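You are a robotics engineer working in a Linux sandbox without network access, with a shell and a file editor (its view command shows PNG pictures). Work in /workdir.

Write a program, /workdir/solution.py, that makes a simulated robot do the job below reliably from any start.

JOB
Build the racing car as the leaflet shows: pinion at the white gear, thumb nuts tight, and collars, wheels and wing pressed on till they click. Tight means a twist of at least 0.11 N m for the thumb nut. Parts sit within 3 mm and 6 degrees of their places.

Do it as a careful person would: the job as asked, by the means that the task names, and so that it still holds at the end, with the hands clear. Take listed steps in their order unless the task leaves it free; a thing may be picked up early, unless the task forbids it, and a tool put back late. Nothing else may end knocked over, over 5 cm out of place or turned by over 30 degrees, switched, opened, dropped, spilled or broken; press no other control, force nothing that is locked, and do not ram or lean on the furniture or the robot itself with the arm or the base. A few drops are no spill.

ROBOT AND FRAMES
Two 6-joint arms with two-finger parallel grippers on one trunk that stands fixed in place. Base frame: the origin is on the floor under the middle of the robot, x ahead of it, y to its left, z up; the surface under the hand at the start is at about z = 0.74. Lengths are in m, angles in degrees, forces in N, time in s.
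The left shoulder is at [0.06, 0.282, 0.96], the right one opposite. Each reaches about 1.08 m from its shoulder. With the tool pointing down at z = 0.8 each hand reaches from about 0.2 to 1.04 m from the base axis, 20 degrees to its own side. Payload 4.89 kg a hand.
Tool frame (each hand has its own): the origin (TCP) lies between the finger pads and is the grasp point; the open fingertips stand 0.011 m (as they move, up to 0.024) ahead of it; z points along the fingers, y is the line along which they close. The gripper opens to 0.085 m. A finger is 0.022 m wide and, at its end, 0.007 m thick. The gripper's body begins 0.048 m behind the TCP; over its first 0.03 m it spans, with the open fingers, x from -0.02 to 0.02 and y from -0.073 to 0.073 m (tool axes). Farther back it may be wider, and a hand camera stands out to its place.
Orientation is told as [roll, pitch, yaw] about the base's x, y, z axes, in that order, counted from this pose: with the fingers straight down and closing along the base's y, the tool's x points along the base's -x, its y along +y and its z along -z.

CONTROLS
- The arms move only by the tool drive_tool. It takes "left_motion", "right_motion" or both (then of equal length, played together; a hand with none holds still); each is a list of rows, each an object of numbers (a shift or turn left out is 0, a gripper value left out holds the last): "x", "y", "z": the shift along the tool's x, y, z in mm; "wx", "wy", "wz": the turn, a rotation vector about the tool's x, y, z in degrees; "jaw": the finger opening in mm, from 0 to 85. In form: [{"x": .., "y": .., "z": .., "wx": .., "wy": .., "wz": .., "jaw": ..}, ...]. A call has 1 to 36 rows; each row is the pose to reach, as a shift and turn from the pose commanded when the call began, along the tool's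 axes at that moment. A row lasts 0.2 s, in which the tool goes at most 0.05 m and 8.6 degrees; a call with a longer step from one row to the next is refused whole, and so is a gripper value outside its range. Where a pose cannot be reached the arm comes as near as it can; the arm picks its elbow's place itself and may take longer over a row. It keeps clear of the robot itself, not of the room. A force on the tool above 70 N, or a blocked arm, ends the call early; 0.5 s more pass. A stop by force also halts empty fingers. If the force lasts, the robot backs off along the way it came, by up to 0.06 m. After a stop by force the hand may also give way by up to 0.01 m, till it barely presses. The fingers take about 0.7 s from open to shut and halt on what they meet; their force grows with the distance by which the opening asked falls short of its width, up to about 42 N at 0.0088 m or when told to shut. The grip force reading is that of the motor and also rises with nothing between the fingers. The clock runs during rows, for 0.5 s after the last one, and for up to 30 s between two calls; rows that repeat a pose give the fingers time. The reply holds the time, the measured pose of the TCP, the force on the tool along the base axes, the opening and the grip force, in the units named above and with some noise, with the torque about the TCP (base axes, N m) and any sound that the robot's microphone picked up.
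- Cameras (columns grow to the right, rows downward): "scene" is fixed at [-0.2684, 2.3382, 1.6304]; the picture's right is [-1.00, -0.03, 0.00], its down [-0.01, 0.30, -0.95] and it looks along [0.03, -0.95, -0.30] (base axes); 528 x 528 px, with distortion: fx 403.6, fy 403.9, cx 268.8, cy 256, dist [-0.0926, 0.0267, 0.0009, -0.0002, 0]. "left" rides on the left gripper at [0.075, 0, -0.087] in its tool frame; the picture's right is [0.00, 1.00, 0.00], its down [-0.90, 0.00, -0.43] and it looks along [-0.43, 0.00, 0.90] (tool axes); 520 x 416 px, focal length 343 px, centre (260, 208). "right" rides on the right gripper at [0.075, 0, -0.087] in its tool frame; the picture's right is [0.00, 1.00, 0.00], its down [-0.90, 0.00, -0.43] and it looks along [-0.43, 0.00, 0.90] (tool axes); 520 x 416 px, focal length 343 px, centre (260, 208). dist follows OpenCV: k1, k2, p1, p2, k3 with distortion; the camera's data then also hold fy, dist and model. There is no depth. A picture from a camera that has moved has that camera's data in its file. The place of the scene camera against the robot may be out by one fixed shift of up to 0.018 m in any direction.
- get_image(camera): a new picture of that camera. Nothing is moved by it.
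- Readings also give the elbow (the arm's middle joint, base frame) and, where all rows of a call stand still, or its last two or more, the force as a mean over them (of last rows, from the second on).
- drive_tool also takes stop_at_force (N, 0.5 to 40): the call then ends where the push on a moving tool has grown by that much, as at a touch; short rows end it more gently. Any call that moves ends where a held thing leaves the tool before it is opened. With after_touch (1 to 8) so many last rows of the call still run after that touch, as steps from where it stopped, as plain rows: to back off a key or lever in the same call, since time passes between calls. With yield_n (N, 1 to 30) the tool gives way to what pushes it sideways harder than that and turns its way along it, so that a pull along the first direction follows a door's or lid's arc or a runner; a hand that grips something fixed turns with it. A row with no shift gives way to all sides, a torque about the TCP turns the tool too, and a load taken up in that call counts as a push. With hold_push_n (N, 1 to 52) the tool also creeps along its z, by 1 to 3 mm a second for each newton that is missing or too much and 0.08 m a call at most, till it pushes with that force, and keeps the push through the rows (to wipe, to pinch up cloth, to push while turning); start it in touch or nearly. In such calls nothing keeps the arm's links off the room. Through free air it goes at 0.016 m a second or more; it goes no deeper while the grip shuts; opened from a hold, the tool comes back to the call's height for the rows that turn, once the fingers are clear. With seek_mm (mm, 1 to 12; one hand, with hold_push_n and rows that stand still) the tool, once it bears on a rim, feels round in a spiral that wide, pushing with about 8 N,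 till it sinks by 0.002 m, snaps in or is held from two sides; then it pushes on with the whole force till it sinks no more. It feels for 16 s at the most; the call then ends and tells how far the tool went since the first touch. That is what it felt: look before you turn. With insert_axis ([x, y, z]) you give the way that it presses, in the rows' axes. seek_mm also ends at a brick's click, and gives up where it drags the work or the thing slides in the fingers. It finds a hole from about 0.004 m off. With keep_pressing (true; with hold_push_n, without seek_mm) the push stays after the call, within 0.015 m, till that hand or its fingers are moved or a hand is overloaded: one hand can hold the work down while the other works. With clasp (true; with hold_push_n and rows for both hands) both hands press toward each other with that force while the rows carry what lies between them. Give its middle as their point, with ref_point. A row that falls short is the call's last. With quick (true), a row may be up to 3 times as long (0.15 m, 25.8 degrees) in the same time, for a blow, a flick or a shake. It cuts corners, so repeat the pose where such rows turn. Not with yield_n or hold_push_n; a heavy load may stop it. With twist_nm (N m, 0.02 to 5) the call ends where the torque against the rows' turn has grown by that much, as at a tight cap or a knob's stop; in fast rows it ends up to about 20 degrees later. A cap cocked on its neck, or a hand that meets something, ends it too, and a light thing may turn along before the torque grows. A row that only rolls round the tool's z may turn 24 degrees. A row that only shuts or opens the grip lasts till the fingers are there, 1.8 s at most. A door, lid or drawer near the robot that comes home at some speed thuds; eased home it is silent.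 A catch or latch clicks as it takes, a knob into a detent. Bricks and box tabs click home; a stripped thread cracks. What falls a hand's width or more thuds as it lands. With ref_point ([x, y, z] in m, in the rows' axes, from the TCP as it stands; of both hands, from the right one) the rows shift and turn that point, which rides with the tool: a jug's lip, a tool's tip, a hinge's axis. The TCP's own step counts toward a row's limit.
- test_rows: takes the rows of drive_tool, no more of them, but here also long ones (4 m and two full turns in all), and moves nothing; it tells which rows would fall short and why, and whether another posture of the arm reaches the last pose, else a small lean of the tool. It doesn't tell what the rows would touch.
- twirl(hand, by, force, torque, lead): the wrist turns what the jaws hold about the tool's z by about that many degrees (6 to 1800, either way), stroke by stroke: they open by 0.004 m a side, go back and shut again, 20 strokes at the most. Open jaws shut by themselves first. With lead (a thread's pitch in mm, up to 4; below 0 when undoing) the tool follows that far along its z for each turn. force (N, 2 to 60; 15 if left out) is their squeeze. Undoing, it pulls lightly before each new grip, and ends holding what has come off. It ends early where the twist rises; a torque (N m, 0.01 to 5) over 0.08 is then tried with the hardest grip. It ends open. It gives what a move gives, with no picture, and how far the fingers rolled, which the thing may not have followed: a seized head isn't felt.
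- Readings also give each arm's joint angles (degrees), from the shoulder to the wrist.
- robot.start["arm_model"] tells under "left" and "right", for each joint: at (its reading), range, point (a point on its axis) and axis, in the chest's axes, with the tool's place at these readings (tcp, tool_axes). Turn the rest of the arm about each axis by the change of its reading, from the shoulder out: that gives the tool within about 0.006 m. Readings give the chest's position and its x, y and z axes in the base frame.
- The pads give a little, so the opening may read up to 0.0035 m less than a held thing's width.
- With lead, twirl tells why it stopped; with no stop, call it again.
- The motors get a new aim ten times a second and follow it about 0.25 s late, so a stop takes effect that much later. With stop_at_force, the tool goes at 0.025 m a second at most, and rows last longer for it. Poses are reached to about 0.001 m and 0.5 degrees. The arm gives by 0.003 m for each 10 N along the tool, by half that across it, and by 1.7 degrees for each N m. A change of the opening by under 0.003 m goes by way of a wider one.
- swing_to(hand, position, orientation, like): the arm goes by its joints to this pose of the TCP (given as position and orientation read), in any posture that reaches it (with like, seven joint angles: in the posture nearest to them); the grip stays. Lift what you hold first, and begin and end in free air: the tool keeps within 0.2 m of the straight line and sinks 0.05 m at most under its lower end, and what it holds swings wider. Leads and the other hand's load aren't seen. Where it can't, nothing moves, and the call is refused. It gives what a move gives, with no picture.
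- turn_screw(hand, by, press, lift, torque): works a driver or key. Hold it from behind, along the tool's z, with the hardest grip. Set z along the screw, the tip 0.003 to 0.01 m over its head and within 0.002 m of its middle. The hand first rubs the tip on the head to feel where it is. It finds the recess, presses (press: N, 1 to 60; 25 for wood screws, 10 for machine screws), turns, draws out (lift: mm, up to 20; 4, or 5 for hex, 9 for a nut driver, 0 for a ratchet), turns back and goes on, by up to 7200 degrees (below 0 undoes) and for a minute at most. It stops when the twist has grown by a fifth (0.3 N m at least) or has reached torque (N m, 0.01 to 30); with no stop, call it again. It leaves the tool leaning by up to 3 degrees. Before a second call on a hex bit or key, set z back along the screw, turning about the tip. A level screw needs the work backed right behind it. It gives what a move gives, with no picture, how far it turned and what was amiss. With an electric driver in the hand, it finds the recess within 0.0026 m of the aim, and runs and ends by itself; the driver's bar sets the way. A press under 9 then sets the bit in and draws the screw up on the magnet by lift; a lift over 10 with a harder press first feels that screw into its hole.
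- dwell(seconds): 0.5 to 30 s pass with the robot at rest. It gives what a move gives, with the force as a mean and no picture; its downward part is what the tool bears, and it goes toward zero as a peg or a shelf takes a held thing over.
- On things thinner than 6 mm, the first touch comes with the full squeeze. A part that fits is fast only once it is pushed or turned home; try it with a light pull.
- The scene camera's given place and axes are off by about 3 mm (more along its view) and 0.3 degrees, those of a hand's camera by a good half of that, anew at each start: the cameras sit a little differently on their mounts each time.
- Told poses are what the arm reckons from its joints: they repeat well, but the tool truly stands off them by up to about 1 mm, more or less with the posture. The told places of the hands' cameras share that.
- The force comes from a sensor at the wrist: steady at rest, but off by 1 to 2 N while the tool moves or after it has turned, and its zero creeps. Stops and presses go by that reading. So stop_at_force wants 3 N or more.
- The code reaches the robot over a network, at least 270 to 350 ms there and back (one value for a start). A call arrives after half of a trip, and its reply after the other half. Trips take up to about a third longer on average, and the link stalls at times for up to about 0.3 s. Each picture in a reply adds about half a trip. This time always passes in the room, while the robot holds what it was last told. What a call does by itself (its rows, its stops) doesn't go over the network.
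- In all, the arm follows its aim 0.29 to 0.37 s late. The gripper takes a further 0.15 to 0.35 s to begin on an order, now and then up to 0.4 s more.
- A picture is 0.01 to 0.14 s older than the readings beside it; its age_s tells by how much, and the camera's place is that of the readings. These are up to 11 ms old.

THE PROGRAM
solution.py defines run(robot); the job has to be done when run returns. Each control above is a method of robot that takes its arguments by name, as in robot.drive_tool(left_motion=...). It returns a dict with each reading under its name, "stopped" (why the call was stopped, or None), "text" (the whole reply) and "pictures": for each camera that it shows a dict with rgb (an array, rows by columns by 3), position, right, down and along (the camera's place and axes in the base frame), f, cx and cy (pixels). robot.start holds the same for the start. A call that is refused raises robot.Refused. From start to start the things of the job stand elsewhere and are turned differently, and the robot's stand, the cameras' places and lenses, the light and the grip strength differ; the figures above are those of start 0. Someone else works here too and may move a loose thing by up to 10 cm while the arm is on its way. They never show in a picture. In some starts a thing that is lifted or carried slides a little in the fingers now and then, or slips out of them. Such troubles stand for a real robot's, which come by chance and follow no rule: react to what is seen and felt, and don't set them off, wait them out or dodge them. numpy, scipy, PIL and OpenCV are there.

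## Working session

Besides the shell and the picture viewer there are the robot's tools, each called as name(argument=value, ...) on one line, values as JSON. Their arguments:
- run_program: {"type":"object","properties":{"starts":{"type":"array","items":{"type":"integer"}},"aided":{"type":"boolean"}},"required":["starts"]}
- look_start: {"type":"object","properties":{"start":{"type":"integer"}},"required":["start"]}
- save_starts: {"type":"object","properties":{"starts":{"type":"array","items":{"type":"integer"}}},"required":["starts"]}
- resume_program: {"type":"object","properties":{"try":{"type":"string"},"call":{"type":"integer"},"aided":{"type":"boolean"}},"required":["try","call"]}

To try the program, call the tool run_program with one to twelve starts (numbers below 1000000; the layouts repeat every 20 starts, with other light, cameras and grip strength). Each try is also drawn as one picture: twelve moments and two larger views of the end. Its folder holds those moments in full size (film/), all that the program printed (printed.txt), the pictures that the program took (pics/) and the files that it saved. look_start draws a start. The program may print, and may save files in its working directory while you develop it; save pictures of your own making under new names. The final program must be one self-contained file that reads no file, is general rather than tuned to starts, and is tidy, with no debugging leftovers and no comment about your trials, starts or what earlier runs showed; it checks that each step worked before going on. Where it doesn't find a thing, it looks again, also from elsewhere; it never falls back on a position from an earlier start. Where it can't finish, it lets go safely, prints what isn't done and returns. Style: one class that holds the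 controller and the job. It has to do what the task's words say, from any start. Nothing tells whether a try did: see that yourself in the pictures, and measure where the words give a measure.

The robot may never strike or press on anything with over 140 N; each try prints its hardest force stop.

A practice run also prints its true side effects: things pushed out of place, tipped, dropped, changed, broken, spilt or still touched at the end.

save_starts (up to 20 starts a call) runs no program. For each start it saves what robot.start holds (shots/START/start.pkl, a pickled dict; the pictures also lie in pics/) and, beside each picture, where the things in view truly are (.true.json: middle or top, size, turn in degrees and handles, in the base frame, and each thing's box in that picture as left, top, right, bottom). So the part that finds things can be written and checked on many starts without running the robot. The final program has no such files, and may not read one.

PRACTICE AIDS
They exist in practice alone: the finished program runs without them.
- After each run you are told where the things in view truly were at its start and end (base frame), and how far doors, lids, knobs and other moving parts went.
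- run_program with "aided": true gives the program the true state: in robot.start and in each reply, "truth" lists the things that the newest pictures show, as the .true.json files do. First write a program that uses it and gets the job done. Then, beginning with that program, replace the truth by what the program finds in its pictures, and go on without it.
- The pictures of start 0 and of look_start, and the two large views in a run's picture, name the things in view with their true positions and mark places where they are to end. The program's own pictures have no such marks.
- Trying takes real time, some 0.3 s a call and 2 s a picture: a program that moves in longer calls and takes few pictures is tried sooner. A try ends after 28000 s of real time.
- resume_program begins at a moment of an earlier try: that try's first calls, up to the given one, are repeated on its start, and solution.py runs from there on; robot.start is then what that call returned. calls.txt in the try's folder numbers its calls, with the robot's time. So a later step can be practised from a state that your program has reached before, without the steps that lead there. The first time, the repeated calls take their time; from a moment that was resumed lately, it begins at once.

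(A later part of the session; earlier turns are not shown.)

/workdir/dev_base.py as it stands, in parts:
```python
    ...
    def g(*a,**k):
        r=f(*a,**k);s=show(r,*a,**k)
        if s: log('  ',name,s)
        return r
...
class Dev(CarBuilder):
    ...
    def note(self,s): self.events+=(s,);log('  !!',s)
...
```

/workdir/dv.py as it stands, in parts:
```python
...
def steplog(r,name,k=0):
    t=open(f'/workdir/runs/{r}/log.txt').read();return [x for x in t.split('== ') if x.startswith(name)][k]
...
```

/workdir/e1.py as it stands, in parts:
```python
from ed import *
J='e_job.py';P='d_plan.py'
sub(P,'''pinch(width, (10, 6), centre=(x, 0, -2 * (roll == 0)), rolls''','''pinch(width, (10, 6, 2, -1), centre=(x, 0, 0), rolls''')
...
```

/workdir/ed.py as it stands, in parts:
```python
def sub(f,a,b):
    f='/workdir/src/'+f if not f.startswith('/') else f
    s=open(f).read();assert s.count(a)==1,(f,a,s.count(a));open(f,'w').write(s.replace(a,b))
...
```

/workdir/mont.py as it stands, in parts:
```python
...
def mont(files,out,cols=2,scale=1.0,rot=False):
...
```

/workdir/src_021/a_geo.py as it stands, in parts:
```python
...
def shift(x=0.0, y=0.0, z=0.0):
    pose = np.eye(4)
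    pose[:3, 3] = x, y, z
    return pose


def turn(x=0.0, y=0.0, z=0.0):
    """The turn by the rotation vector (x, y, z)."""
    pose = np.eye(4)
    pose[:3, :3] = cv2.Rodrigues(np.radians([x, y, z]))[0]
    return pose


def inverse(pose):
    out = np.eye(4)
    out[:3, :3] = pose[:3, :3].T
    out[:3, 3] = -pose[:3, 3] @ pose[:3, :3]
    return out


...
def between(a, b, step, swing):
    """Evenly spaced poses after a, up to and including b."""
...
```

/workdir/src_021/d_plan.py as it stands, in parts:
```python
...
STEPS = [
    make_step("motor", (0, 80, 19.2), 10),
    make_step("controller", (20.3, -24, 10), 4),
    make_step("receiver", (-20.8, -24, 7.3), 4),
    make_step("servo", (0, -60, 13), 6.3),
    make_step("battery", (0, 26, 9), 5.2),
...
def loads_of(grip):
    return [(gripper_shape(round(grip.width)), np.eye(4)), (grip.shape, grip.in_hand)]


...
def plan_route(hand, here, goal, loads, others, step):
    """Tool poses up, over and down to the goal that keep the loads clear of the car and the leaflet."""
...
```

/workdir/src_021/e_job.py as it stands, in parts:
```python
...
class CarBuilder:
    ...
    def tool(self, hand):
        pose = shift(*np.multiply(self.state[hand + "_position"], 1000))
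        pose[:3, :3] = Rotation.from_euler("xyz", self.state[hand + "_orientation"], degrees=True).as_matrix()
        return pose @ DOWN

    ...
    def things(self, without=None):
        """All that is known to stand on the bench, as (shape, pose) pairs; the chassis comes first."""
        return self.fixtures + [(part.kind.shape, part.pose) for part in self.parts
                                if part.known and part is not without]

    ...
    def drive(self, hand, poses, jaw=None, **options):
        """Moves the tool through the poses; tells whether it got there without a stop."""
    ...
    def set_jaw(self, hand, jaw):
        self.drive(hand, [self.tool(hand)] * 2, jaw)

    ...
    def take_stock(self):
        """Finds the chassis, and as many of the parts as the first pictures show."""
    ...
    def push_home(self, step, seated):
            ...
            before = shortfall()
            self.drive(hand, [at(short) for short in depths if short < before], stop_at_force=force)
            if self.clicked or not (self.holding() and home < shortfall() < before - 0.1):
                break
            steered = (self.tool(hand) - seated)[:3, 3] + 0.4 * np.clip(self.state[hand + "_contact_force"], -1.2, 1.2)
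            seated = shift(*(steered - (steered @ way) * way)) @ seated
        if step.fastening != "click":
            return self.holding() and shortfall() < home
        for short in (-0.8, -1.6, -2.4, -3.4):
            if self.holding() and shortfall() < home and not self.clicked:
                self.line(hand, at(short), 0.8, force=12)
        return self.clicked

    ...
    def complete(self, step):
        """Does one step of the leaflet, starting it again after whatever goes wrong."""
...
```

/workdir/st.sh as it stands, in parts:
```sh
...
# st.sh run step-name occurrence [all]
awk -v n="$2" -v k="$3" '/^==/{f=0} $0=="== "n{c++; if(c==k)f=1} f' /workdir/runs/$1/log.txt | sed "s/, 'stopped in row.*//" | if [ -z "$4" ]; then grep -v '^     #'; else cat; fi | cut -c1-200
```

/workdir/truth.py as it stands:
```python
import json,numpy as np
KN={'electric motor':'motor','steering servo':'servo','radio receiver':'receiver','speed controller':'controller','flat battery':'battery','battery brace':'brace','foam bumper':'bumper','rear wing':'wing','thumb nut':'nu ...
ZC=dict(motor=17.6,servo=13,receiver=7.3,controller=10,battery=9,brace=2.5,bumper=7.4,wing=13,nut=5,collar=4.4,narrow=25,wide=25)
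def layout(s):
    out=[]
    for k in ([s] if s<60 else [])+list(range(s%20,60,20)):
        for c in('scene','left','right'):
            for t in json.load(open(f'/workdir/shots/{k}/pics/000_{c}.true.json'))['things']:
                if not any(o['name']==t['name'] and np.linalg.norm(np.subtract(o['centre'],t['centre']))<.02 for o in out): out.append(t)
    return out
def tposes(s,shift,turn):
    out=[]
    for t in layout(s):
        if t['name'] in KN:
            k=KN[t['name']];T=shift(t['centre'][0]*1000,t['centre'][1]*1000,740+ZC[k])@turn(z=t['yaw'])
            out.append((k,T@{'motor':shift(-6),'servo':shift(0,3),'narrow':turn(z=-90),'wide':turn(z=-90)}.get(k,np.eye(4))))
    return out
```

```bash
cd /workdir && sed -n 415,475p runs/021_start164/log.txt | sed "s/, 'stopped in row.*//" | cut -c1-170; python - <<'E'
import pickle,glob,re
for f in sorted(glob.glob('runs/021_start164/v*.pkl')):
    d=pickle.load(open(f,'rb'))
    c=[(t['name'],t['centre'],t['yaw'],t['tilt']) for t in d['truth'] or [] if 'chassis' in t['name'] or 'stand' in t['name'] or 'motor' in t['name']]
    n=int(re.findall(r'v(\d+)',f)[-1])
    if n>230: print(n,c)
E
```

```text
     #303 t=1080.7 drive l 2  p=[-186.6   68.4   73.9] F=[-3.4  1.1  2.2] w=58.5 
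     #304 t=1082.3 drive l 3  p=[-184.3   74.3   55.9] F=[-3.3  1.2  1.9] w=58.5 
     #305 t=1085.5 drive l 11 [8] p=[-183.5   86.    10.8] F=[-0.3  0.4  0.4] w=58.5 
     #306 t=1088.6 drive l 2  p=[-183.5   86.    10.8] F=[-0.2  0.   0.4] w=44.0 
     #307 t=1090.8 drive l 6 [14] p=[-183.6   85.7   33.3] F=[ 0.1  0.  -0.3] w=44.0 
     #308 t=1094.1 drive l 11  p=[-87.  102.3  38.2] F=[ 0.  -0.3  0.1] w=44.0 
     #309 photo left
   find_in_hand [-0.4  0.   0.1] [-0.   0.2 -0.1] 0.78
     #310 t=1096.6 drive l 4 [8] p=[-86.4 102.3  28. ] F=[0.1 0.1 0.2] w=44.0 
   push at [0.1 0.4 0.1] true-est [-0.6  0.2 10. ] yaw -180.0/89.8 tilt 90
     #311 t=1098.2 drive l 3 [8] p=[-80.7 101.5  28.4] F=[ 0.   0.3 -0.4] w=44.0 
     #312 t=1103.0 drive l 19 [7.199999999999999] p=[-65.3 101.7  29. ] F=[0.8 1.4 0.2] w=44.0 {'heard': 'snap'}
   pushed True off [-0.7 -0.1  0.8]
     #313 t=1104.8 drive l 2  p=[-65.2 101.6  28. ] F=[-0.1  0.  -0.4] w=49.2 
     #314 t=1107.2 drive l 7 [10] p=[-64.8  95.5  52.4] F=[0.1 0.1 0. ] w=49.2 
     #315 t=1109.0 drive l 3  p=[-65.   84.7  90.5] F=[-0.3 -0.1  0.2] w=49.2 
     #316 photo left
   sits True [ 0.2  0.1  0.1 -0.3  0.5 -0.1] 0.79 true-est [-0.8  0.8  0.9] yaw 180.0/90.0 tilt 90
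== wing
     #317 t=1116.3 drive l 28  p=[-232.3  127.1   69.4] F=[ 2.2 -1.6 -2.7] w=85.1 
     #318 photo left
   refine True [-0.7  0.3  0.  -0.  -0.   0.3] 0.62 true-est [-0.8 -1.2  0. ] yaw -90.0/-89.6 tilt 0
   grip left cost 14.3 w 32.0 slant 20 relay False cam [-1.   0.1 -0.3] [ 1.6 -0.8 23.4]
     #319 t=1119.3 drive l 2  p=[-233.2  127.1   69.7] F=[ 2.  -1.3 -2.9] w=45.9 
     #320 t=1120.9 drive l 3  p=[-227.4  132.8   50.7] F=[ 1.9 -1.1 -2.5] w=45.9 
     #321 t=1123.9 drive l 10 [8] p=[-217.4  143.2    8.1] F=[0.  0.  0.2] w=45.9 
     #322 t=1126.0 drive l 2  p=[-217.3  143.2    8.2] F=[ 0.2 -0.3 -0.1] w=33.3 
     #323 t=1128.1 drive l 6 [14] p=[-215.9  143.    30.7] F=[-0.1  0.4 -0.2] w=33.3 
     #324 t=1132.2 drive l 15  p=[ -5.9 123.8 105.4] F=[-0.1  0.5  0. ] w=33.3 
     #325 photo left
   find_in_hand [ 0.1 -0.2 -0. ] [-0.  -0.3  0.1] 0.59
     #326 t=1134.7 drive l 4 [8] p=[ -4.7 125.1  94.9] F=[ 0.  -0.7  0.4] w=33.3 
   push at [-0.3  0.6  0.1] true-est [-2.3  0.2 10.3] yaw -91.0/-90.0 tilt 1
     #327 t=1136.3 drive l 3 [8] p=[ -5.9 125.2  90. ] F=[-0.1  0.3 -0.3] w=33.3 
     #328 t=1140.7 drive l 17 [3.5999999999999996] p=[ -6.5 125.1  77.9] F=[ 1.7 -0.4  0.8] w=33.3 {'stopped': 'touch row 17', 'heard': 'snap'
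   pushed True off [-1.1 -0.   1. ]
     #329 t=1142.5 drive l 2  p=[ -5.4 124.8  77.5] F=[-0.2  0.3  0.2] w=36.6 
     #330 t=1144.8 drive l 7 [10] p=[-11.6 119.  101. ] F=[ 0.2 -0.2 -0.4] w=36.6 
     #331 t=1146.5 drive l 3  p=[-22.4 109.7 138.2] F=[ 0.5 -0.3 -0.5] w=36.6 
     #332 photo left
   sits True [-0.3  0.5 -0.1 -1.6 -0.3 -0.4] 0.60 true-est [-0.8  0.9  1.3] yaw -90.0/-90.0 tilt 0
     #333 t=1151.9 drive l 19  p=[-560.2 -396.1  272.3] F=[0.3 0.3 0.6] w=85.1 
cpu 46.700231986
231 [('electric motor', [0.855, -0.095, 0.787], -90.0, 0), ('racing car chassis', [0.776, -0.09, 0.792], -90.0, 0)]
233 [('electric motor', [0.855, -0.095, 0.787], -90.0, 0), ('racing car chassis', [0.776, -0.09, 0.792], -90.0, 0)]
240 [('electric motor', [0.855, -0.095, 0.787], -90.0, 0), ('racing car chassis', [0.776, -0.09, 0.792], -90.0, 0)]
253 [('electric motor', [0.856, -0.095, 0.787], -91.0, 0), ('racing car chassis', [0.776, -0.089, 0.792], -91.0, 0)]
255 [('electric motor', [0.856, -0.095, 0.787], -91.0, 0), ('racing car chassis', [0.776, -0.089, 0.792], -91.0, 0)]
262 [('electric motor', [0.856, -0.095, 0.787], -91.0, 0), ('racing car chassis', [0.776, -0.089, 0.792], -91.0, 0)]
271 [('electric motor', [0.856, -0.095, 0.787], -90.0, 0), ('racing car chassis', [0.776, -0.09, 0.792], -89.0, 0)]
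273 [('electric motor', [0.856, -0.095, 0.787], -90.0, 0), ('racing car chassis', [0.776, -0.09, 0.792], -89.0, 0)]
280 [('electric motor', [0.856, -0.095, 0.787], -90.0, 0), ('racing car chassis', [0.776, -0.09, 0.792], -89.0, 0)]
295 [('electric motor', [0.856, -0.094, 0.787], -90.0, 0), ('racing car chassis', [0.776, -0.09, 0.792], -89.0, 0)]
297 [('electric motor', [0.856, -0.094, 0.787], -90.0, 0)]
299 [('electric motor', [0.856, -0.094, 0.787], -90.0, 0), ('racing car chassis', [0.776, -0.09, 0.792], -89.0, 0)]
302 [('electric motor', [0.856, -0.094, 0.787], -90.0, 0)]
309 [('electric motor', [0.856, -0.094, 0.787], -90.0, 0), ('racing car chassis', [0.776, -0.09, 0.792], -89.0, 0)]
316 [('electric motor', [0.855, -0.096, 0.787], -90.0, 0), ('racing car chassis', [0.776, -0.09, 0.792], -90.0, 0)]
318 [('electric motor', [0.855, -0.096, 0.787], -90.0, 0)]
325 [('electric motor', [0.855, -0.096, 0.787], -90.0, 0), ('racing car chassis', [0.776, -0.09, 0.792], -90.0, 0)]
332 [('electric motor', [0.855, -0.095, 0.787], -90.0, 0), ('racing car chassis', [0.775, -0.09, 0.792], -90.0, 0)]
```

View /workdir/runs/021_start164/film.png

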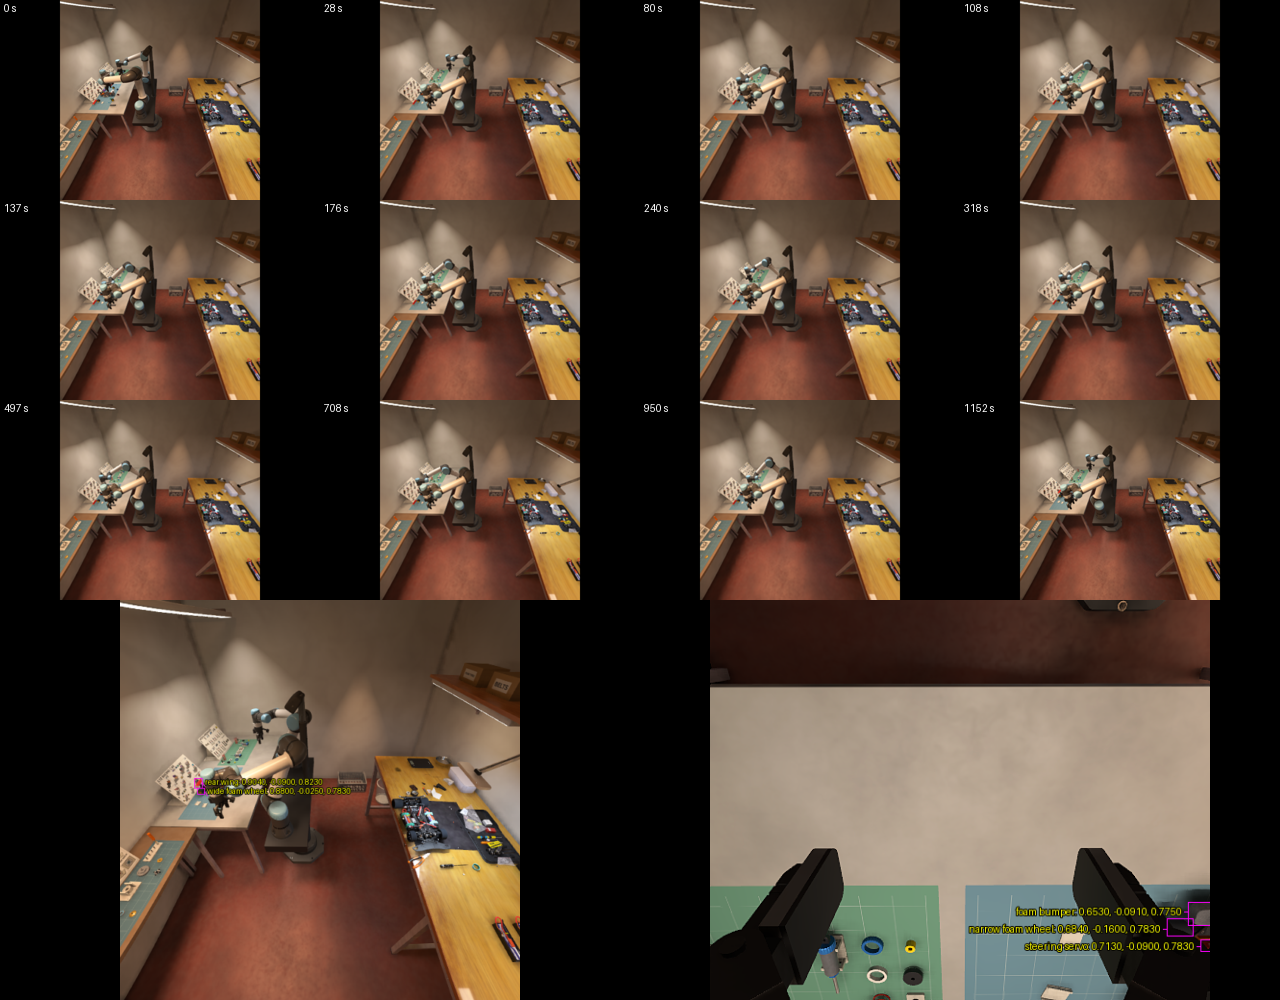

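```bash
cd /workdir && ls pics v | head -60; ls runs | head -12; cat start0/pics/000_left.json | head -c 600; ls start0/pics shots/0 shots/0/pics 2>/dev/null
```

```text
pics:

v:
a.png
b.png
c.png
d.png
002_start0
003_start0
004_start0
007_start0
007_start1
007_start2
007_start3
007_start4
007_start5
007_start6
007_start7
007_start8
{"position": [0.5907, 0.2875, 1.1636], "right": [0.0008, 1.0, -0.0], "down": [0.903, -0.0007, 0.4297], "along": [0.4297, -0.0003, -0.903], "f": 343.3, "cx": 260.0, "cy": 208.0, "age_s": 0.04}shots/0:
pics
start.pkl

shots/0/pics:
000_left.json
000_left.png
000_left.true.json
000_right.json
000_right.png
000_right.true.json
000_scene.json
000_scene.png
000_scene.true.json

start0/pics:
000_left.json
000_left.png
000_right.json
000_right.png
000_scene.json
000_scene.png
```

```bash
cd /workdir && ls runs/002_start0 runs/002_start0/pics runs/003_start0/pics runs/004_start0/pics | tr '\n' ' ' | cut -c1-2500; cat mont.py
```

```text
runs/002_start0: calls.txt film film.png p_leaf.pkl p_leaf0.pkl p_leaf1.pkl p_leaf2.pkl p_leaf3.pkl p_leaf4.pkl p_leaf5.pkl p_obl0.pkl p_obl1.pkl p_obl2.pkl p_side0.pkl p_side1.pkl p_top.pkl p_top0.pkl p_top1.pkl p_top2.pkl pics printed.txt solution.py  runs/002_start0/pics: 000_left.json 000_left.png 000_right.json 000_right.png 000_scene.json 000_scene.png 003_left.json 003_left.png 006_left.json 006_left.png 008_left.json 008_left.png 011_left.json 011_left.png 013_left.json 013_left.png 016_left.json 016_left.png 018_left.json 018_left.png 021_left.json 021_left.png 023_left.json 023_left.png 026_left.json 026_left.png 028_left.json 028_left.png 031_left.json 031_left.png 033_left.json 033_left.png 035_left.json 035_left.png 040_left.json 040_left.png 042_left.json 042_left.png  runs/003_start0/pics: 000_left.json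 000_left.png 000_right.json 000_right.png 000_scene.json 000_scene.png 004_right.json 004_right.png 006_right.json 006_right.png 009_right.json 009_right.png 011_right.json 011_right.png 014_right.json 014_right.png 016_right.json 016_right.png 021_right.json 021_right.png 026_right.json 026_right.png 028_right.json 028_right.png 031_right.json 031_right.png 033_right.json 033_right.png 036_right.json 036_right.png 038_right.json 038_right.png 041_right.json 041_right.png 043_right.json 043_right.png 046_right.json 046_right.png 048_right.json 048_right.png 051_right.json 051_right.png 055_right.json 055_right.png 058_right.json 058_right.png 060_right.json 060_right.png 065_right.json 065_right.png 070_right.json 070_right.png 073_right.json 073_right.png 078_right.json 078_right.png 083_right.json 083_right.png 085_right.json 085_right.png 090_right.json 090_right.png 095_right.json 095_right.png 098_right.json 098_right.png 103_right.json 103_right.png 107_right.json 107_right.png 110_right.json 110_right.png 116_left.json 116_left.png 120_left.json 120_left.png 123_left.json 123_left.png 127_left.json 127_left.png 132_left.json 132_left.png 134_left.json 134_left.png 139_left.json 139_left.png 144_left.json 144_left.png 146_left.json 146_left.png 151_left.json 151_left.png 155_left.json 155_left.png 157_left.json 157_left.png 162_left.json 162_left.png 166_left.json 166_left.png 169_left.json 169_left.png 173_left.json 173_left.png 178_left.json 178_left.png 180_left.json 180_left.png 185_left.json 185_left.png 189_left.json 189_left.png 191_left.json 191_left.png 196_left.json 196_left.png 200_left.json 200_left.png 202_left.json 202_lef
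import cv2,sys,numpy as np
def mont(files,out,cols=2,scale=1.0,rot=False):
    ims=[cv2.imread(f) if isinstance(f,str) else f for f in files]
    if rot: ims=[cv2.rotate(i,cv2.ROTATE_180) for i in ims]
    ims=[cv2.resize(i,None,fx=scale,fy=scale,interpolation=cv2.INTER_CUBIC if scale>1 else cv2.INTER_AREA) for i in ims]
    h=max(i.shape[0] for i in ims);w=max(i.shape[1] for i in ims)
    rows=(len(ims)+cols-1)//cols
    M=np.zeros((rows*h,cols*w,3),np.uint8)
    for k,i in enumerate(ims):
        M[(k//cols)*h:(k//cols)*h+i.shape[0],(k%cols)*w:(k%cols)*w+i.shape[1]]=i
    cv2.imwrite(out,M)
if __name__=='__main__':
    mont(sys.argv[5:],sys.argv[1],int(sys.argv[2]),float(sys.argv[3]),sys.argv[4]=='1')
```

```bash
cd /workdir && python - <<'E'
import pickle,cv2,numpy as np
from mont import mont
ims=[]
for n in ['leaf0','leaf1','leaf2','leaf3','leaf4','leaf5']:
    d=pickle.load(open(f'runs/002_start0/p_{n}.pkl','rb'))
    def find(d):
        if isinstance(d,dict):
            if 'rgb' in d: return d['rgb']
            for v in d.values():
                r=find(v)
                if r is not None: return r
        if isinstance(d,(list,tuple)):
            for v in d:
                r=find(v)
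                if r is not None: return r
    ims.append(find(d)[...,::-1].copy())
mont(ims,'v/a.png',3,1.0,True)
E
```

```text
(no output)
```

View /workdir/v/a.png

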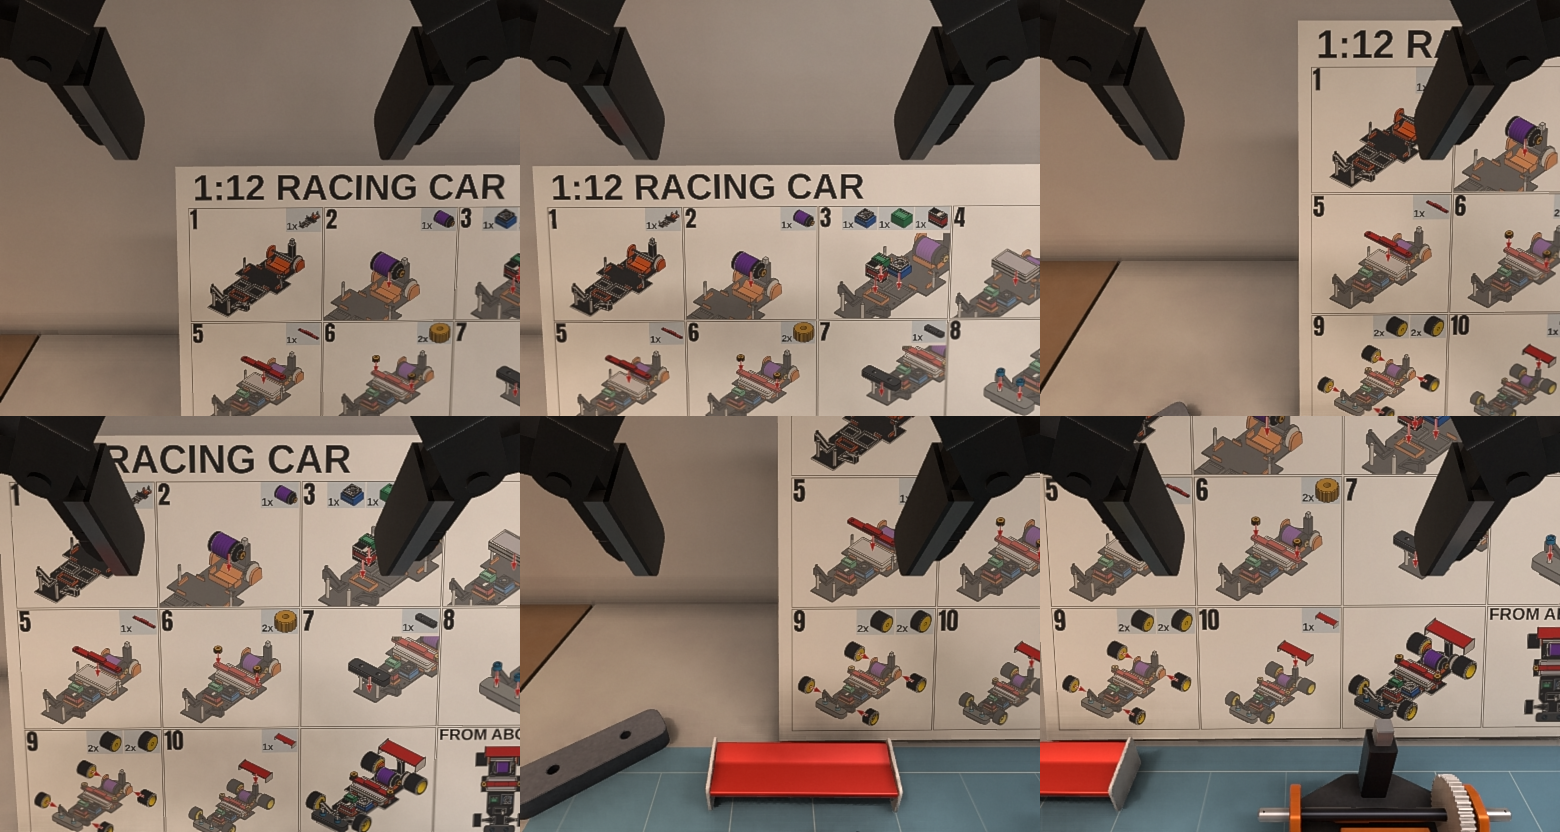

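```bash
cd /workdir && python - <<'E'
from dv import *
from mont import mont
ims=[]
for name in ('controller','battery'):
  for run in ('021_start154','021_start164','021_start165','021_start169'):
    ns=[int(n) for n in re.findall(r'#(\d+) photo',steplog(run,name))]
    d=pickle.load(open(f'runs/{run}/v{ns[-1]:03d}.pkl','rb'))
    ims.append(d['pic']['rgb'][20:300,90:430,::-1].copy())
mont(ims,'v/a.png',4,1.15,False)
E
```

```text
(no output)
```

View /workdir/v/a.png

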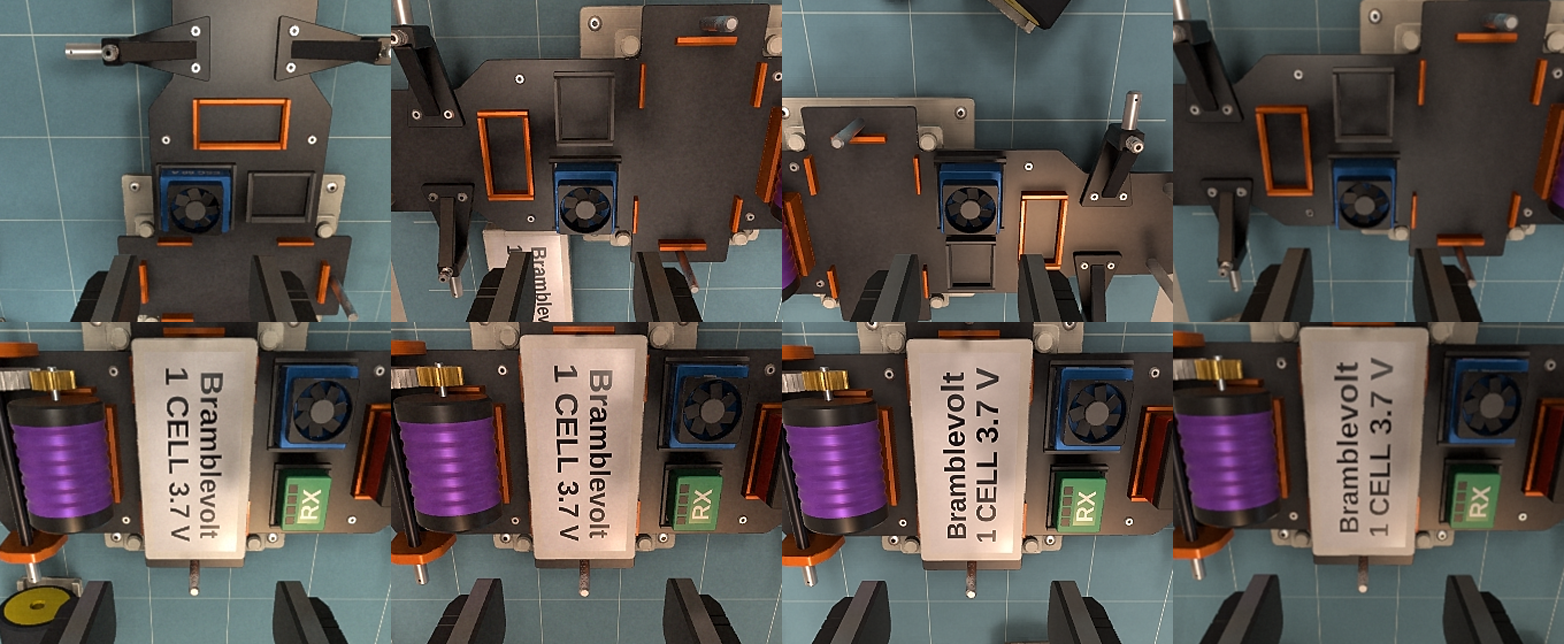

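```bash
cd /workdir && python - <<'E'
from ed import *
sub('e_job.py',"for short in (-0.8, -1.6, -2.4, -3.4):","for short in (-0.8, -1.6, -2.4, -3.4, -4.4, -5.4):")
E
cat > dev_clumsy2.py <<'E'

class Clumsy(Dev):
    def mount(self,step,part,fussy):
        if getattr(part,'dropped',False): return super().mount(step,part,fussy)
        part.dropped=True;g=self.grip;h=g.hand
        goal=shift(z=10)@shift(*(-(step.entry+8)*(self.car[:3,:3]@step.way)))@self.car@step.seat@inverse(g.in_hand)
        path=plan_route(h,self.tool(h),goal,loads_of(g),self.things(),24)
        k=int(self.rng.integers(1,len(path)))
        if step.kind.name=='wing': k=2
        self.drive(h,path[:k+1])
        if step.kind.name=='wing':
            T=self.tool(h);self.drive(h,between(T,shift(z=40)@T@turn(x=float(self.rng.choice([-45,45]))),20,7))
        self.set_jaw(h,g.width+10);self.set_jaw(h,0);self.note('thrown')
        return False
    def build(self):
        self.take_stock();self.rng=np.random.default_rng(int(self.car[0,3]*100))
        for i in (0,1,2,3,4,5,6,8,9,11,13,15): self.complete(STEPS[i])
def run(robot):
    try: Clumsy(robot).build()
    except Exception: print(traceback.format_exc()[-900:])
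ATTEMPTS=7
E
./mk.sh dev_base.py dev_clumsy2.py
```

```text
(no output)
```

run_program(starts=[160,161,162,166,167,171,172,179], aided=true)

```text
start 160: the program ran to its end; ended at 1681 s after 598 calls; force stops 0; side effects: none; picture: runs/022_start160/film.png
truly, at the start (base frame, m): electric motor middle [0.756, 0.263, 0.758], turned -116.0 degrees; steering servo middle [0.684, 0.335, 0.755], turned 44.0 degrees; radio receiver middle [0.795, 0.088, 0.747], turned 12.0 degrees; speed controller middle [0.502, -0.113, 0.75], turned 149.0 degrees; flat battery middle [0.79, -0.158, 0.749], turned 85.0 degrees; battery brace middle [0.829, -0.402, 0.746], turned 160.0 degrees; foam bumper middle [0.886, 0.304, 0.748], turned -54.0 degrees; rear wing middle [0.871, 0.166, 0.753], turned -91.0 degrees; thumb nut middle [0.719, -0.234, 0.745], turned 96.0 degrees; post collar middle [0.699, 0.216, 0.744], turned 159.0 degrees; narrow foam wheel middle [0.562, 0.131, 0.765], turned -151.0 degrees; wide foam wheel middle [0.803, 0.152, 0.765], turned -161.0 degrees; thumb nut middle [0.902, -0.321, 0.745], turned -119.0 degrees; post collar middle [0.668, -0.362, 0.744], turned -175.0 degrees; narrow foam wheel middle [0.561, -0.171, 0.765], turned -10.0 degrees; wide foam wheel middle [0.797, -0.251, 0.765], turned 10.0 degrees
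truly, at the end (base frame, m): electric motor middle [0.805, -0.045, 0.787], turned -90.0 degrees; steering servo middle [0.662, -0.04, 0.783], turned -90.0 degrees; radio receiver middle [0.701, -0.018, 0.775], turned -90.0 degrees; speed controller middle [0.701, -0.06, 0.778], turned 90.0 degrees; flat battery middle [0.752, -0.04, 0.777], turned -90.0 degrees; battery brace middle [0.751, -0.04, 0.792], turned 90.0 degrees; foam bumper middle [0.603, -0.039, 0.775], turned -90.0 degrees; rear wing middle [0.855, -0.04, 0.823], turned -90.0 degrees; thumb nut middle [0.751, -0.095, 0.797], turned -74.0 degrees; post collar middle [0.604, -0.061, 0.788], turned 57.0 degrees; narrow foam wheel middle [0.562, 0.131, 0.765], turned -151.0 degrees; wide foam wheel middle [0.803, 0.152, 0.765], turned -161.0 degrees; narrow foam wheel middle [0.634, -0.108, 0.783], turned 180.0 degrees; wide foam wheel middle [0.83, -0.105, 0.783], turned 0.0 degrees; racing car leaflet middle [0.999, -0.029, 0.873], turned -90.0 degrees; racing car chassis middle [0.726, -0.04, 0.792], turned -90.0 degrees
motor ok thrown search
controller ok thrown search
receiver ok thrown search
servo ok thrown search
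battery ok thrown search relay DROP pick-failed search
brace ok thrown search
nut ok thrown search
bumper ok thrown search
collar ok thrown search
narrow ok thrown search
wide ok thrown search
wing ok thrown search relay2

start 161: the program ran to its end; ended at 3783 s after 1122 calls; force stops 0; side effects: none; picture: runs/022_start161/film.png
truly, at the start (base frame, m): electric motor middle [0.684, -0.244, 0.758], turned -66.0 degrees; steering servo middle [0.897, 0.234, 0.755], turned -14.0 degrees; radio receiver middle [0.493, 0.002, 0.747], turned -60.0 degrees; speed controller middle [0.817, -0.391, 0.75], turned -40.0 degrees; flat battery middle [0.484, -0.397, 0.749], turned -122.0 degrees; battery brace middle [0.475, -0.209, 0.746], turned 126.0 degrees; foam bumper middle [0.714, 0.262, 0.748], turned -22.0 degrees; rear wing middle [0.823, 0.12, 0.753], turned -90.0 degrees; thumb nut middle [0.71, -0.375, 0.745], turned -104.0 degrees; post collar middle [0.698, 0.17, 0.744], turned 14.0 degrees; narrow foam wheel middle [0.586, 0.017, 0.765], turned 166.0 degrees; wide foam wheel middle [0.754, 0.152, 0.765], turned -160.0 degrees; thumb nut middle [0.778, -0.498, 0.745], turned -118.0 degrees; post collar middle [0.627, -0.385, 0.744], turned 62.0 degrees; narrow foam wheel middle [0.704, -0.322, 0.765], turned 4.0 degrees; wide foam wheel middle [0.772, -0.262, 0.765], turned -24.0 degrees
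truly, at the end (base frame, m): 
motor ok pick-failed gone search thrown search
controller ok thrown search
receiver ok thrown search relay
servo FAILED thrown search-failed
battery ok thrown search
brace FAILED thrown search jam14 regrip3 jam14 regrip jam14 regrip jam14 regrip
nut FAILED thrown search relay not-tight search relay pick-failed search relay not-tight search relay
bumper ok thrown search
collar ok thrown search
narrow ok thrown search
wide ok thrown search
wing ok thrown search relay

start 162: the program ran to its end; ended at 3727 s after 1611 calls; force stops 0; side effects: none; picture: runs/022_start162/film.png
truly, at the start (base frame, m): electric motor middle [0.673, 0.129, 0.758], turned -134.0 degrees; radio receiver middle [0.61, 0.293, 0.747], turned 87.0 degrees; speed controller middle [0.525, -0.304, 0.75], turned 58.0 degrees; flat battery middle [0.74, -0.093, 0.749], turned 69.0 degrees; battery brace middle [0.735, -0.34, 0.746], turned -177.0 degrees; foam bumper middle [0.716, 0.368, 0.748], turned 9.0 degrees; rear wing middle [0.773, 0.22, 0.753], turned -90.0 degrees; thumb nut middle [0.646, -0.139, 0.745], turned 110.0 degrees; narrow foam wheel middle [0.498, 0.118, 0.765], turned 152.0 degrees; wide foam wheel middle [0.71, 0.215, 0.765], turned -180.0 degrees; thumb nut middle [0.753, -0.285, 0.745], turned 49.0 degrees; narrow foam wheel middle [0.528, -0.179, 0.765], turned -31.0 degrees; wide foam wheel middle [0.712, -0.202, 0.765], turned 5.0 degrees; chock middle [0.64, 0.215, 0.744], turned -90.0 degrees; chock middle [0.71, 0.215, 0.744], turned -90.0 degrees; chock middle [0.712, -0.202, 0.744], turned -85.0 degrees
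truly, at the end (base frame, m): electric motor middle [0.713, -0.005, 0.795], turned -97.0 degrees; radio receiver middle [0.614, 0.033, 0.775], turned -97.0 degrees; speed controller middle [0.609, -0.008, 0.778], turned 83.0 degrees; flat battery middle [0.66, 0.006, 0.78], turned -97.0 degrees; battery brace middle [0.659, 0.005, 0.796], turned -97.0 degrees; foam bumper middle [0.514, 0.023, 0.768], turned -97.0 degrees; rear wing middle [0.515, 0.25, 0.753], turned -180.0 degrees; thumb nut middle [0.652, -0.049, 0.8], turned -4.0 degrees; narrow foam wheel middle [0.476, 0.062, 0.762], turned 124.0 degrees; wide foam wheel middle [0.71, 0.215, 0.765], turned -180.0 degrees; thumb nut middle [0.753, -0.285, 0.745], turned 49.0 degrees; post collar middle [0.475, -0.244, 0.744], turned 119.0 degrees; narrow foam wheel middle [0.615, -0.225, 0.762], turned 90.0 degrees; wide foam wheel middle [0.785, -0.036, 0.762], turned -98.0 degrees; chock middle [0.501, 0.122, 0.744], turned -117.0 degrees; chock middle [0.642, 0.214, 0.744], turned -89.0 degrees
motor ok thrown search
controller ok thrown search
receiver ok thrown search relay regrip
servo ok gone search thrown search relay
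battery ok thrown search
brace ok thrown search
nut ok thrown search
bumper ok thrown search
collar FAILED thrown search jam search-failed
narrow FAILED thrown search jam regrip jam2 regrip thrown search3
wide FAILED thrown search6
wing FAILED thrown search relay jam14 regrip jam14 regrip jam14 regrip jam14 regrip jam14 regrip

start 166: the program ran to its end; ended at 3821 s after 1570 calls; force stops 0; side effects: none; picture: runs/022_start166/film.png
truly, at the start (base frame, m): electric motor middle [0.781, 0.386, 0.758], turned -19.0 degrees; steering servo middle [0.698, 0.489, 0.755], turned -134.0 degrees; radio receiver middle [0.907, 0.443, 0.747], turned -137.0 degrees; speed controller middle [0.634, 0.072, 0.75], turned 32.0 degrees; flat battery middle [0.518, -0.052, 0.749], turned 159.0 degrees; battery brace middle [0.824, -0.184, 0.746], turned -152.0 degrees; foam bumper middle [0.791, 0.479, 0.748], turned 72.0 degrees; rear wing middle [0.873, 0.32, 0.753], turned -90.0 degrees; thumb nut middle [0.922, -0.278, 0.745], turned -28.0 degrees; post collar middle [0.666, 0.299, 0.744], turned -80.0 degrees; narrow foam wheel middle [0.784, 0.233, 0.765], turned 174.0 degrees; wide foam wheel middle [0.812, 0.319, 0.765], turned 177.0 degrees; thumb nut middle [0.957, -0.216, 0.745], turned 21.0 degrees; post collar middle [0.704, -0.114, 0.744], turned -46.0 degrees; narrow foam wheel middle [0.637, 0.004, 0.765], turned 9.0 degrees; wide foam wheel middle [0.848, -0.064, 0.765], turned 12.0 degrees
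truly, at the end (base frame, m): electric motor middle [0.806, 0.106, 0.787], turned -90.0 degrees; steering servo middle [0.663, 0.111, 0.783], turned -90.0 degrees; radio receiver middle [0.702, 0.132, 0.775], turned -90.0 degrees; speed controller middle [0.702, 0.091, 0.778], turned 90.0 degrees; flat battery middle [0.752, 0.111, 0.777], turned 90.0 degrees; battery brace middle [0.81, 0.013, 0.756], turned -64.0 degrees; foam bumper middle [0.766, 0.471, 0.754], turned 67.0 degrees; rear wing middle [0.855, 0.111, 0.823], turned -90.0 degrees; thumb nut middle [0.922, -0.278, 0.745], turned -28.0 degrees; narrow foam wheel middle [0.784, 0.233, 0.765], turned 174.0 degrees; wide foam wheel middle [0.81, 0.318, 0.765], turned 179.0 degrees; thumb nut middle [0.752, 0.056, 0.797], turned -20.0 degrees; post collar middle [0.716, 0.0, 0.744], turned -20.0 degrees; narrow foam wheel middle [0.635, 0.042, 0.783], turned 0.0 degrees; wide foam wheel middle [0.83, 0.046, 0.783], turned 180.0 degrees; racing car leaflet middle [0.997, 0.11, 0.873], turned -90.0 degrees
motor ok thrown search
controller ok relay2 thrown search relay2 DROP search
receiver ok thrown search regrip
servo ok thrown search
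battery ok thrown search relay
brace FAILED thrown search6
nut ok relay pick-failed gone search relay thrown search
bumper FAILED thrown search6
collar FAILED thrown search jam14 regrip jam14 regrip thrown search jam14 regrip jam14 regrip jam14 regrip
narrow ok thrown search
wide ok thrown search
wing ok thrown search relay

start 167: the program ran to its end; ended at 2786 s after 1237 calls; force stops 0; side effects: none; picture: runs/022_start167/film.png
truly, at the start (base frame, m): electric motor middle [0.759, 0.381, 0.758], turned 80.0 degrees; steering servo middle [0.582, 0.12, 0.755], turned 85.0 degrees; radio receiver middle [0.518, 0.301, 0.747], turned -91.0 degrees; speed controller middle [0.737, -0.183, 0.75], turned 88.0 degrees; flat battery middle [0.768, -0.102, 0.749], turned 167.0 degrees; battery brace middle [0.742, -0.367, 0.746], turned 156.0 degrees; foam bumper middle [0.726, 0.119, 0.748], turned -159.0 degrees; rear wing middle [0.871, 0.243, 0.753], turned -90.0 degrees; thumb nut middle [0.89, -0.227, 0.745], turned 162.0 degrees; post collar middle [0.447, 0.162, 0.744], turned -41.0 degrees; narrow foam wheel middle [0.665, 0.202, 0.765], turned -171.0 degrees; wide foam wheel middle [0.802, 0.248, 0.765], turned 174.0 degrees; thumb nut middle [0.852, -0.379, 0.745], turned -51.0 degrees; post collar middle [0.566, -0.256, 0.744], turned -15.0 degrees; narrow foam wheel middle [0.659, -0.221, 0.765], turned -18.0 degrees; wide foam wheel middle [0.807, -0.235, 0.765], turned -26.0 degrees
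truly, at the end (base frame, m): electric motor middle [0.806, 0.005, 0.787], turned -90.0 degrees; steering servo middle [0.664, 0.011, 0.783], turned -90.0 degrees; radio receiver middle [0.702, 0.032, 0.775], turned -90.0 degrees; flat battery middle [0.752, 0.011, 0.777], turned -90.0 degrees; battery brace middle [0.752, 0.011, 0.792], turned 90.0 degrees; foam bumper middle [0.605, 0.011, 0.775], turned 90.0 degrees; rear wing middle [0.855, 0.01, 0.823], turned -90.0 degrees; narrow foam wheel middle [0.665, 0.202, 0.765], turned -171.0 degrees; wide foam wheel middle [0.802, 0.248, 0.765], turned 174.0 degrees; narrow foam wheel middle [0.635, -0.059, 0.783], turned 0.0 degrees; wide foam wheel middle [0.831, -0.055, 0.783], turned 0.0 degrees; racing car leaflet middle [0.997, 0.01, 0.873], turned -90.0 degrees; racing car chassis middle [0.726, 0.01, 0.792], turned -90.0 degrees; chock middle [0.806, -0.234, 0.744], turned -116.0 degrees; chock middle [0.658, -0.221, 0.744], turned -108.0 degrees; chock middle [0.74, 0.216, 0.744], turned -90.0 degrees
motor ok thrown search
controller ok thrown search gone search
receiver ok thrown search
servo ok thrown search
battery ok thrown search
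brace ok thrown search2 relay
nut FAILED search relay2 pick-failed relay pick-failed search-failed
bumper ok thrown search
collar FAILED thrown search regrip jam regrip jam6 regrip jam14 regrip jam14 regrip jam14 regrip
narrow ok thrown search
wide ok thrown search
wing ok thrown search relay

start 171: the program ran to its end; ended at 1848 s after 699 calls; force stops 0; side effects: none; picture: runs/022_start171/film.png
truly, at the start (base frame, m): electric motor middle [0.716, 0.09, 0.758], turned -163.0 degrees; steering servo middle [0.732, 0.255, 0.755], turned -75.0 degrees; radio receiver middle [0.873, 0.272, 0.747], turned 28.0 degrees; speed controller middle [0.593, -0.153, 0.75], turned 8.0 degrees; flat battery middle [0.769, -0.138, 0.749], turned -110.0 degrees; battery brace middle [0.694, -0.386, 0.746], turned -24.0 degrees; foam bumper middle [0.607, 0.232, 0.748], turned -110.0 degrees; rear wing middle [0.8, 0.278, 0.753], turned 105.0 degrees; thumb nut middle [0.664, -0.298, 0.745], turned -25.0 degrees; post collar middle [0.668, 0.326, 0.744], turned -67.0 degrees; narrow foam wheel middle [0.624, 0.109, 0.765], turned 166.0 degrees; wide foam wheel middle [0.753, 0.169, 0.765], turned 179.0 degrees; thumb nut middle [0.849, -0.349, 0.745], turned -151.0 degrees; narrow foam wheel middle [0.576, -0.256, 0.765], turned -10.0 degrees; wide foam wheel middle [0.676, -0.192, 0.765], turned -4.0 degrees; chock middle [0.676, -0.192, 0.744], turned -94.0 degrees
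truly, at the end (base frame, m): electric motor middle [0.756, -0.045, 0.787], turned -90.0 degrees; steering servo middle [0.613, -0.04, 0.783], turned -90.0 degrees; speed controller middle [0.652, -0.059, 0.778], turned -90.0 degrees; flat battery middle [0.702, -0.039, 0.777], turned 90.0 degrees; battery brace middle [0.702, -0.039, 0.792], turned 90.0 degrees; foam bumper middle [0.56, 0.009, 0.774], turned 103.0 degrees; rear wing middle [0.805, -0.039, 0.823], turned -90.0 degrees; thumb nut middle [0.702, -0.094, 0.797], turned -154.0 degrees; narrow foam wheel middle [0.415, -0.051, 0.762], turned 45.0 degrees; wide foam wheel middle [0.515, 0.174, 0.762], turned 90.0 degrees; narrow foam wheel middle [0.585, -0.109, 0.783], turned 0.0 degrees; wide foam wheel middle [0.78, -0.104, 0.783], turned -180.0 degrees; racing car leaflet middle [0.93, -0.025, 0.873], turned -89.0 degrees; racing car chassis middle [0.676, -0.039, 0.792], turned -90.0 degrees; chock middle [0.754, 0.169, 0.744], turned -91.0 degrees; chock middle [0.625, 0.109, 0.744], turned -104.0 degrees
motor ok thrown search
controller ok thrown search
receiver FAILED thrown search relay3 gone search relay2
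servo ok thrown search relay2
battery ok thrown search
brace ok thrown search
nut ok thrown search
bumper FAILED thrown search relay pick-failed relay search3
collar ok thrown search
narrow ok thrown search
wide ok thrown search
wing ok thrown search regrip

start 172: the program ran to its end; ended at 15518 s after 1797 calls; force stops 0; side effects: pan motor chock was pushed out of place; picture: runs/022_start172/film.png
truly, at the start (base frame, m): electric motor middle [0.68, 0.148, 0.758], turned -78.0 degrees; steering servo middle [0.857, 0.371, 0.755], turned 97.0 degrees; radio receiver middle [0.79, 0.3, 0.747], turned -13.0 degrees; speed controller middle [0.636, -0.253, 0.75], turned 72.0 degrees; flat battery middle [0.563, -0.025, 0.749], turned -91.0 degrees; battery brace middle [0.739, -0.162, 0.746], turned 92.0 degrees; foam bumper middle [0.506, 0.225, 0.748], turned 148.0 degrees; rear wing middle [0.863, 0.269, 0.753], turned -94.0 degrees; thumb nut middle [0.796, -0.199, 0.745], turned 38.0 degrees; post collar middle [0.612, 0.243, 0.744], turned -158.0 degrees; narrow foam wheel middle [0.67, 0.266, 0.765], turned -179.0 degrees; wide foam wheel middle [0.769, 0.122, 0.765], turned 148.0 degrees; thumb nut middle [0.877, -0.332, 0.745], turned -6.0 degrees; post collar middle [0.673, -0.393, 0.744], turned -15.0 degrees; narrow foam wheel middle [0.647, -0.102, 0.765], turned 13.0 degrees; wide foam wheel middle [0.828, -0.143, 0.765], turned 20.0 degrees
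truly, at the end (base frame, m): electric motor middle [0.806, 0.005, 0.787], turned -90.0 degrees; radio receiver middle [0.691, 0.123, 0.747], turned -131.0 degrees; speed controller middle [0.702, -0.01, 0.778], turned 90.0 degrees; flat battery middle [0.752, 0.01, 0.777], turned -90.0 degrees; battery brace middle [0.751, 0.01, 0.792], turned -90.0 degrees; foam bumper middle [0.604, 0.009, 0.775], turned -90.0 degrees; rear wing middle [0.855, 0.011, 0.823], turned -90.0 degrees; thumb nut middle [0.752, -0.044, 0.797], turned -179.0 degrees; narrow foam wheel middle [0.59, 0.15, 0.762], turned 90.0 degrees; wide foam wheel middle [0.516, 0.074, 0.762], turned 44.0 degrees; thumb nut middle [0.877, -0.332, 0.745], turned -6.0 degrees; post collar middle [0.673, -0.393, 0.744], turned -15.0 degrees; narrow foam wheel middle [0.635, -0.059, 0.783], turned 0.0 degrees; wide foam wheel middle [0.831, -0.054, 0.783], turned 0.0 degrees; racing car leaflet middle [0.997, 0.01, 0.873], turned -90.0 degrees; racing car chassis middle [0.726, 0.01, 0.792], turned -90.0 degrees
motor ok gone search thrown search
controller ok thrown search
receiver FAILED thrown search relay4 search relay
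servo ok thrown search
battery ok thrown search relay
brace ok thrown search
nut FAILED thrown search not-tight jam13 regrip not-tight4 regrip not-tight8 regrip not-tight jam not-tight jam3 not-tight jam not-tight4 jam2 regrip not-tight3 jam not-tight2 jam not-tight5 jam not-tight regrip not-tight jam not-tight2 jam not-tight2
bumper ok thrown search relay
collar ok thrown search pick-failed2 jam14 regrip
narrow ok thrown search
wide ok thrown search
wing ok thrown search relay2

start 179: the program did not end by itself; ended at 1345 s after 509 calls; force stops 0; side effects: none; picture: runs/022_start179/film.png
truly, at the start (base frame, m): electric motor middle [0.481, 0.391, 0.758], turned 33.0 degrees; steering servo middle [0.47, 0.216, 0.755], turned 23.0 degrees; radio receiver middle [0.711, 0.171, 0.747], turned 53.0 degrees; speed controller middle [0.534, -0.095, 0.75], turned 51.0 degrees; flat battery middle [0.509, 0.063, 0.749], turned 51.0 degrees; battery brace middle [0.689, -0.051, 0.746], turned -177.0 degrees; foam bumper middle [0.582, 0.428, 0.748], turned -62.0 degrees; rear wing middle [0.804, 0.22, 0.753], turned -91.0 degrees; thumb nut middle [0.849, -0.24, 0.745], turned 169.0 degrees; narrow foam wheel middle [0.571, 0.272, 0.765], turned 159.0 degrees; wide foam wheel middle [0.752, 0.318, 0.765], turned 177.0 degrees; thumb nut middle [0.938, -0.205, 0.745], turned -71.0 degrees; post collar middle [0.597, -0.173, 0.744], turned -160.0 degrees; narrow foam wheel middle [0.661, -0.142, 0.765], turned -18.0 degrees; wide foam wheel middle [0.781, -0.139, 0.765], turned -27.0 degrees; chock middle [0.661, -0.142, 0.744], turned -108.0 degrees
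truly, at the end (base frame, m): electric motor middle [0.756, 0.056, 0.787], turned -90.0 degrees; steering servo middle [0.518, 0.16, 0.748], turned 19.0 degrees; speed controller middle [0.652, 0.04, 0.778], turned 90.0 degrees; flat battery middle [0.702, 0.06, 0.777], turned 90.0 degrees; battery brace middle [0.689, 0.051, 0.794], turned 90.0 degrees; foam bumper middle [0.582, 0.428, 0.748], turned -62.0 degrees; rear wing middle [0.804, 0.22, 0.753], turned -91.0 degrees; thumb nut middle [0.841, -0.006, 0.745], turned -116.0 degrees; narrow foam wheel middle [0.571, 0.272, 0.765], turned 159.0 degrees; wide foam wheel middle [0.752, 0.318, 0.765], turned 177.0 degrees; post collar middle [0.597, -0.173, 0.744], turned -160.0 degrees; narrow foam wheel middle [0.661, -0.142, 0.765], turned -18.0 degrees; wide foam wheel middle [0.781, -0.139, 0.765], turned -27.0 degrees; shock body middle [0.674, -0.525, 0.762], turned -90.0 degrees; threaded collar middle [0.65, -0.46, 0.744], turned -90.0 degrees; bump stop middle [0.65, -0.398, 0.746], turned -90.0 degrees
motor ok thrown search
controller ok thrown search
receiver FAILED thrown search relay search4
servo FAILED thrown search relay6
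battery ok thrown search relay
brace FAILED thrown search6
```

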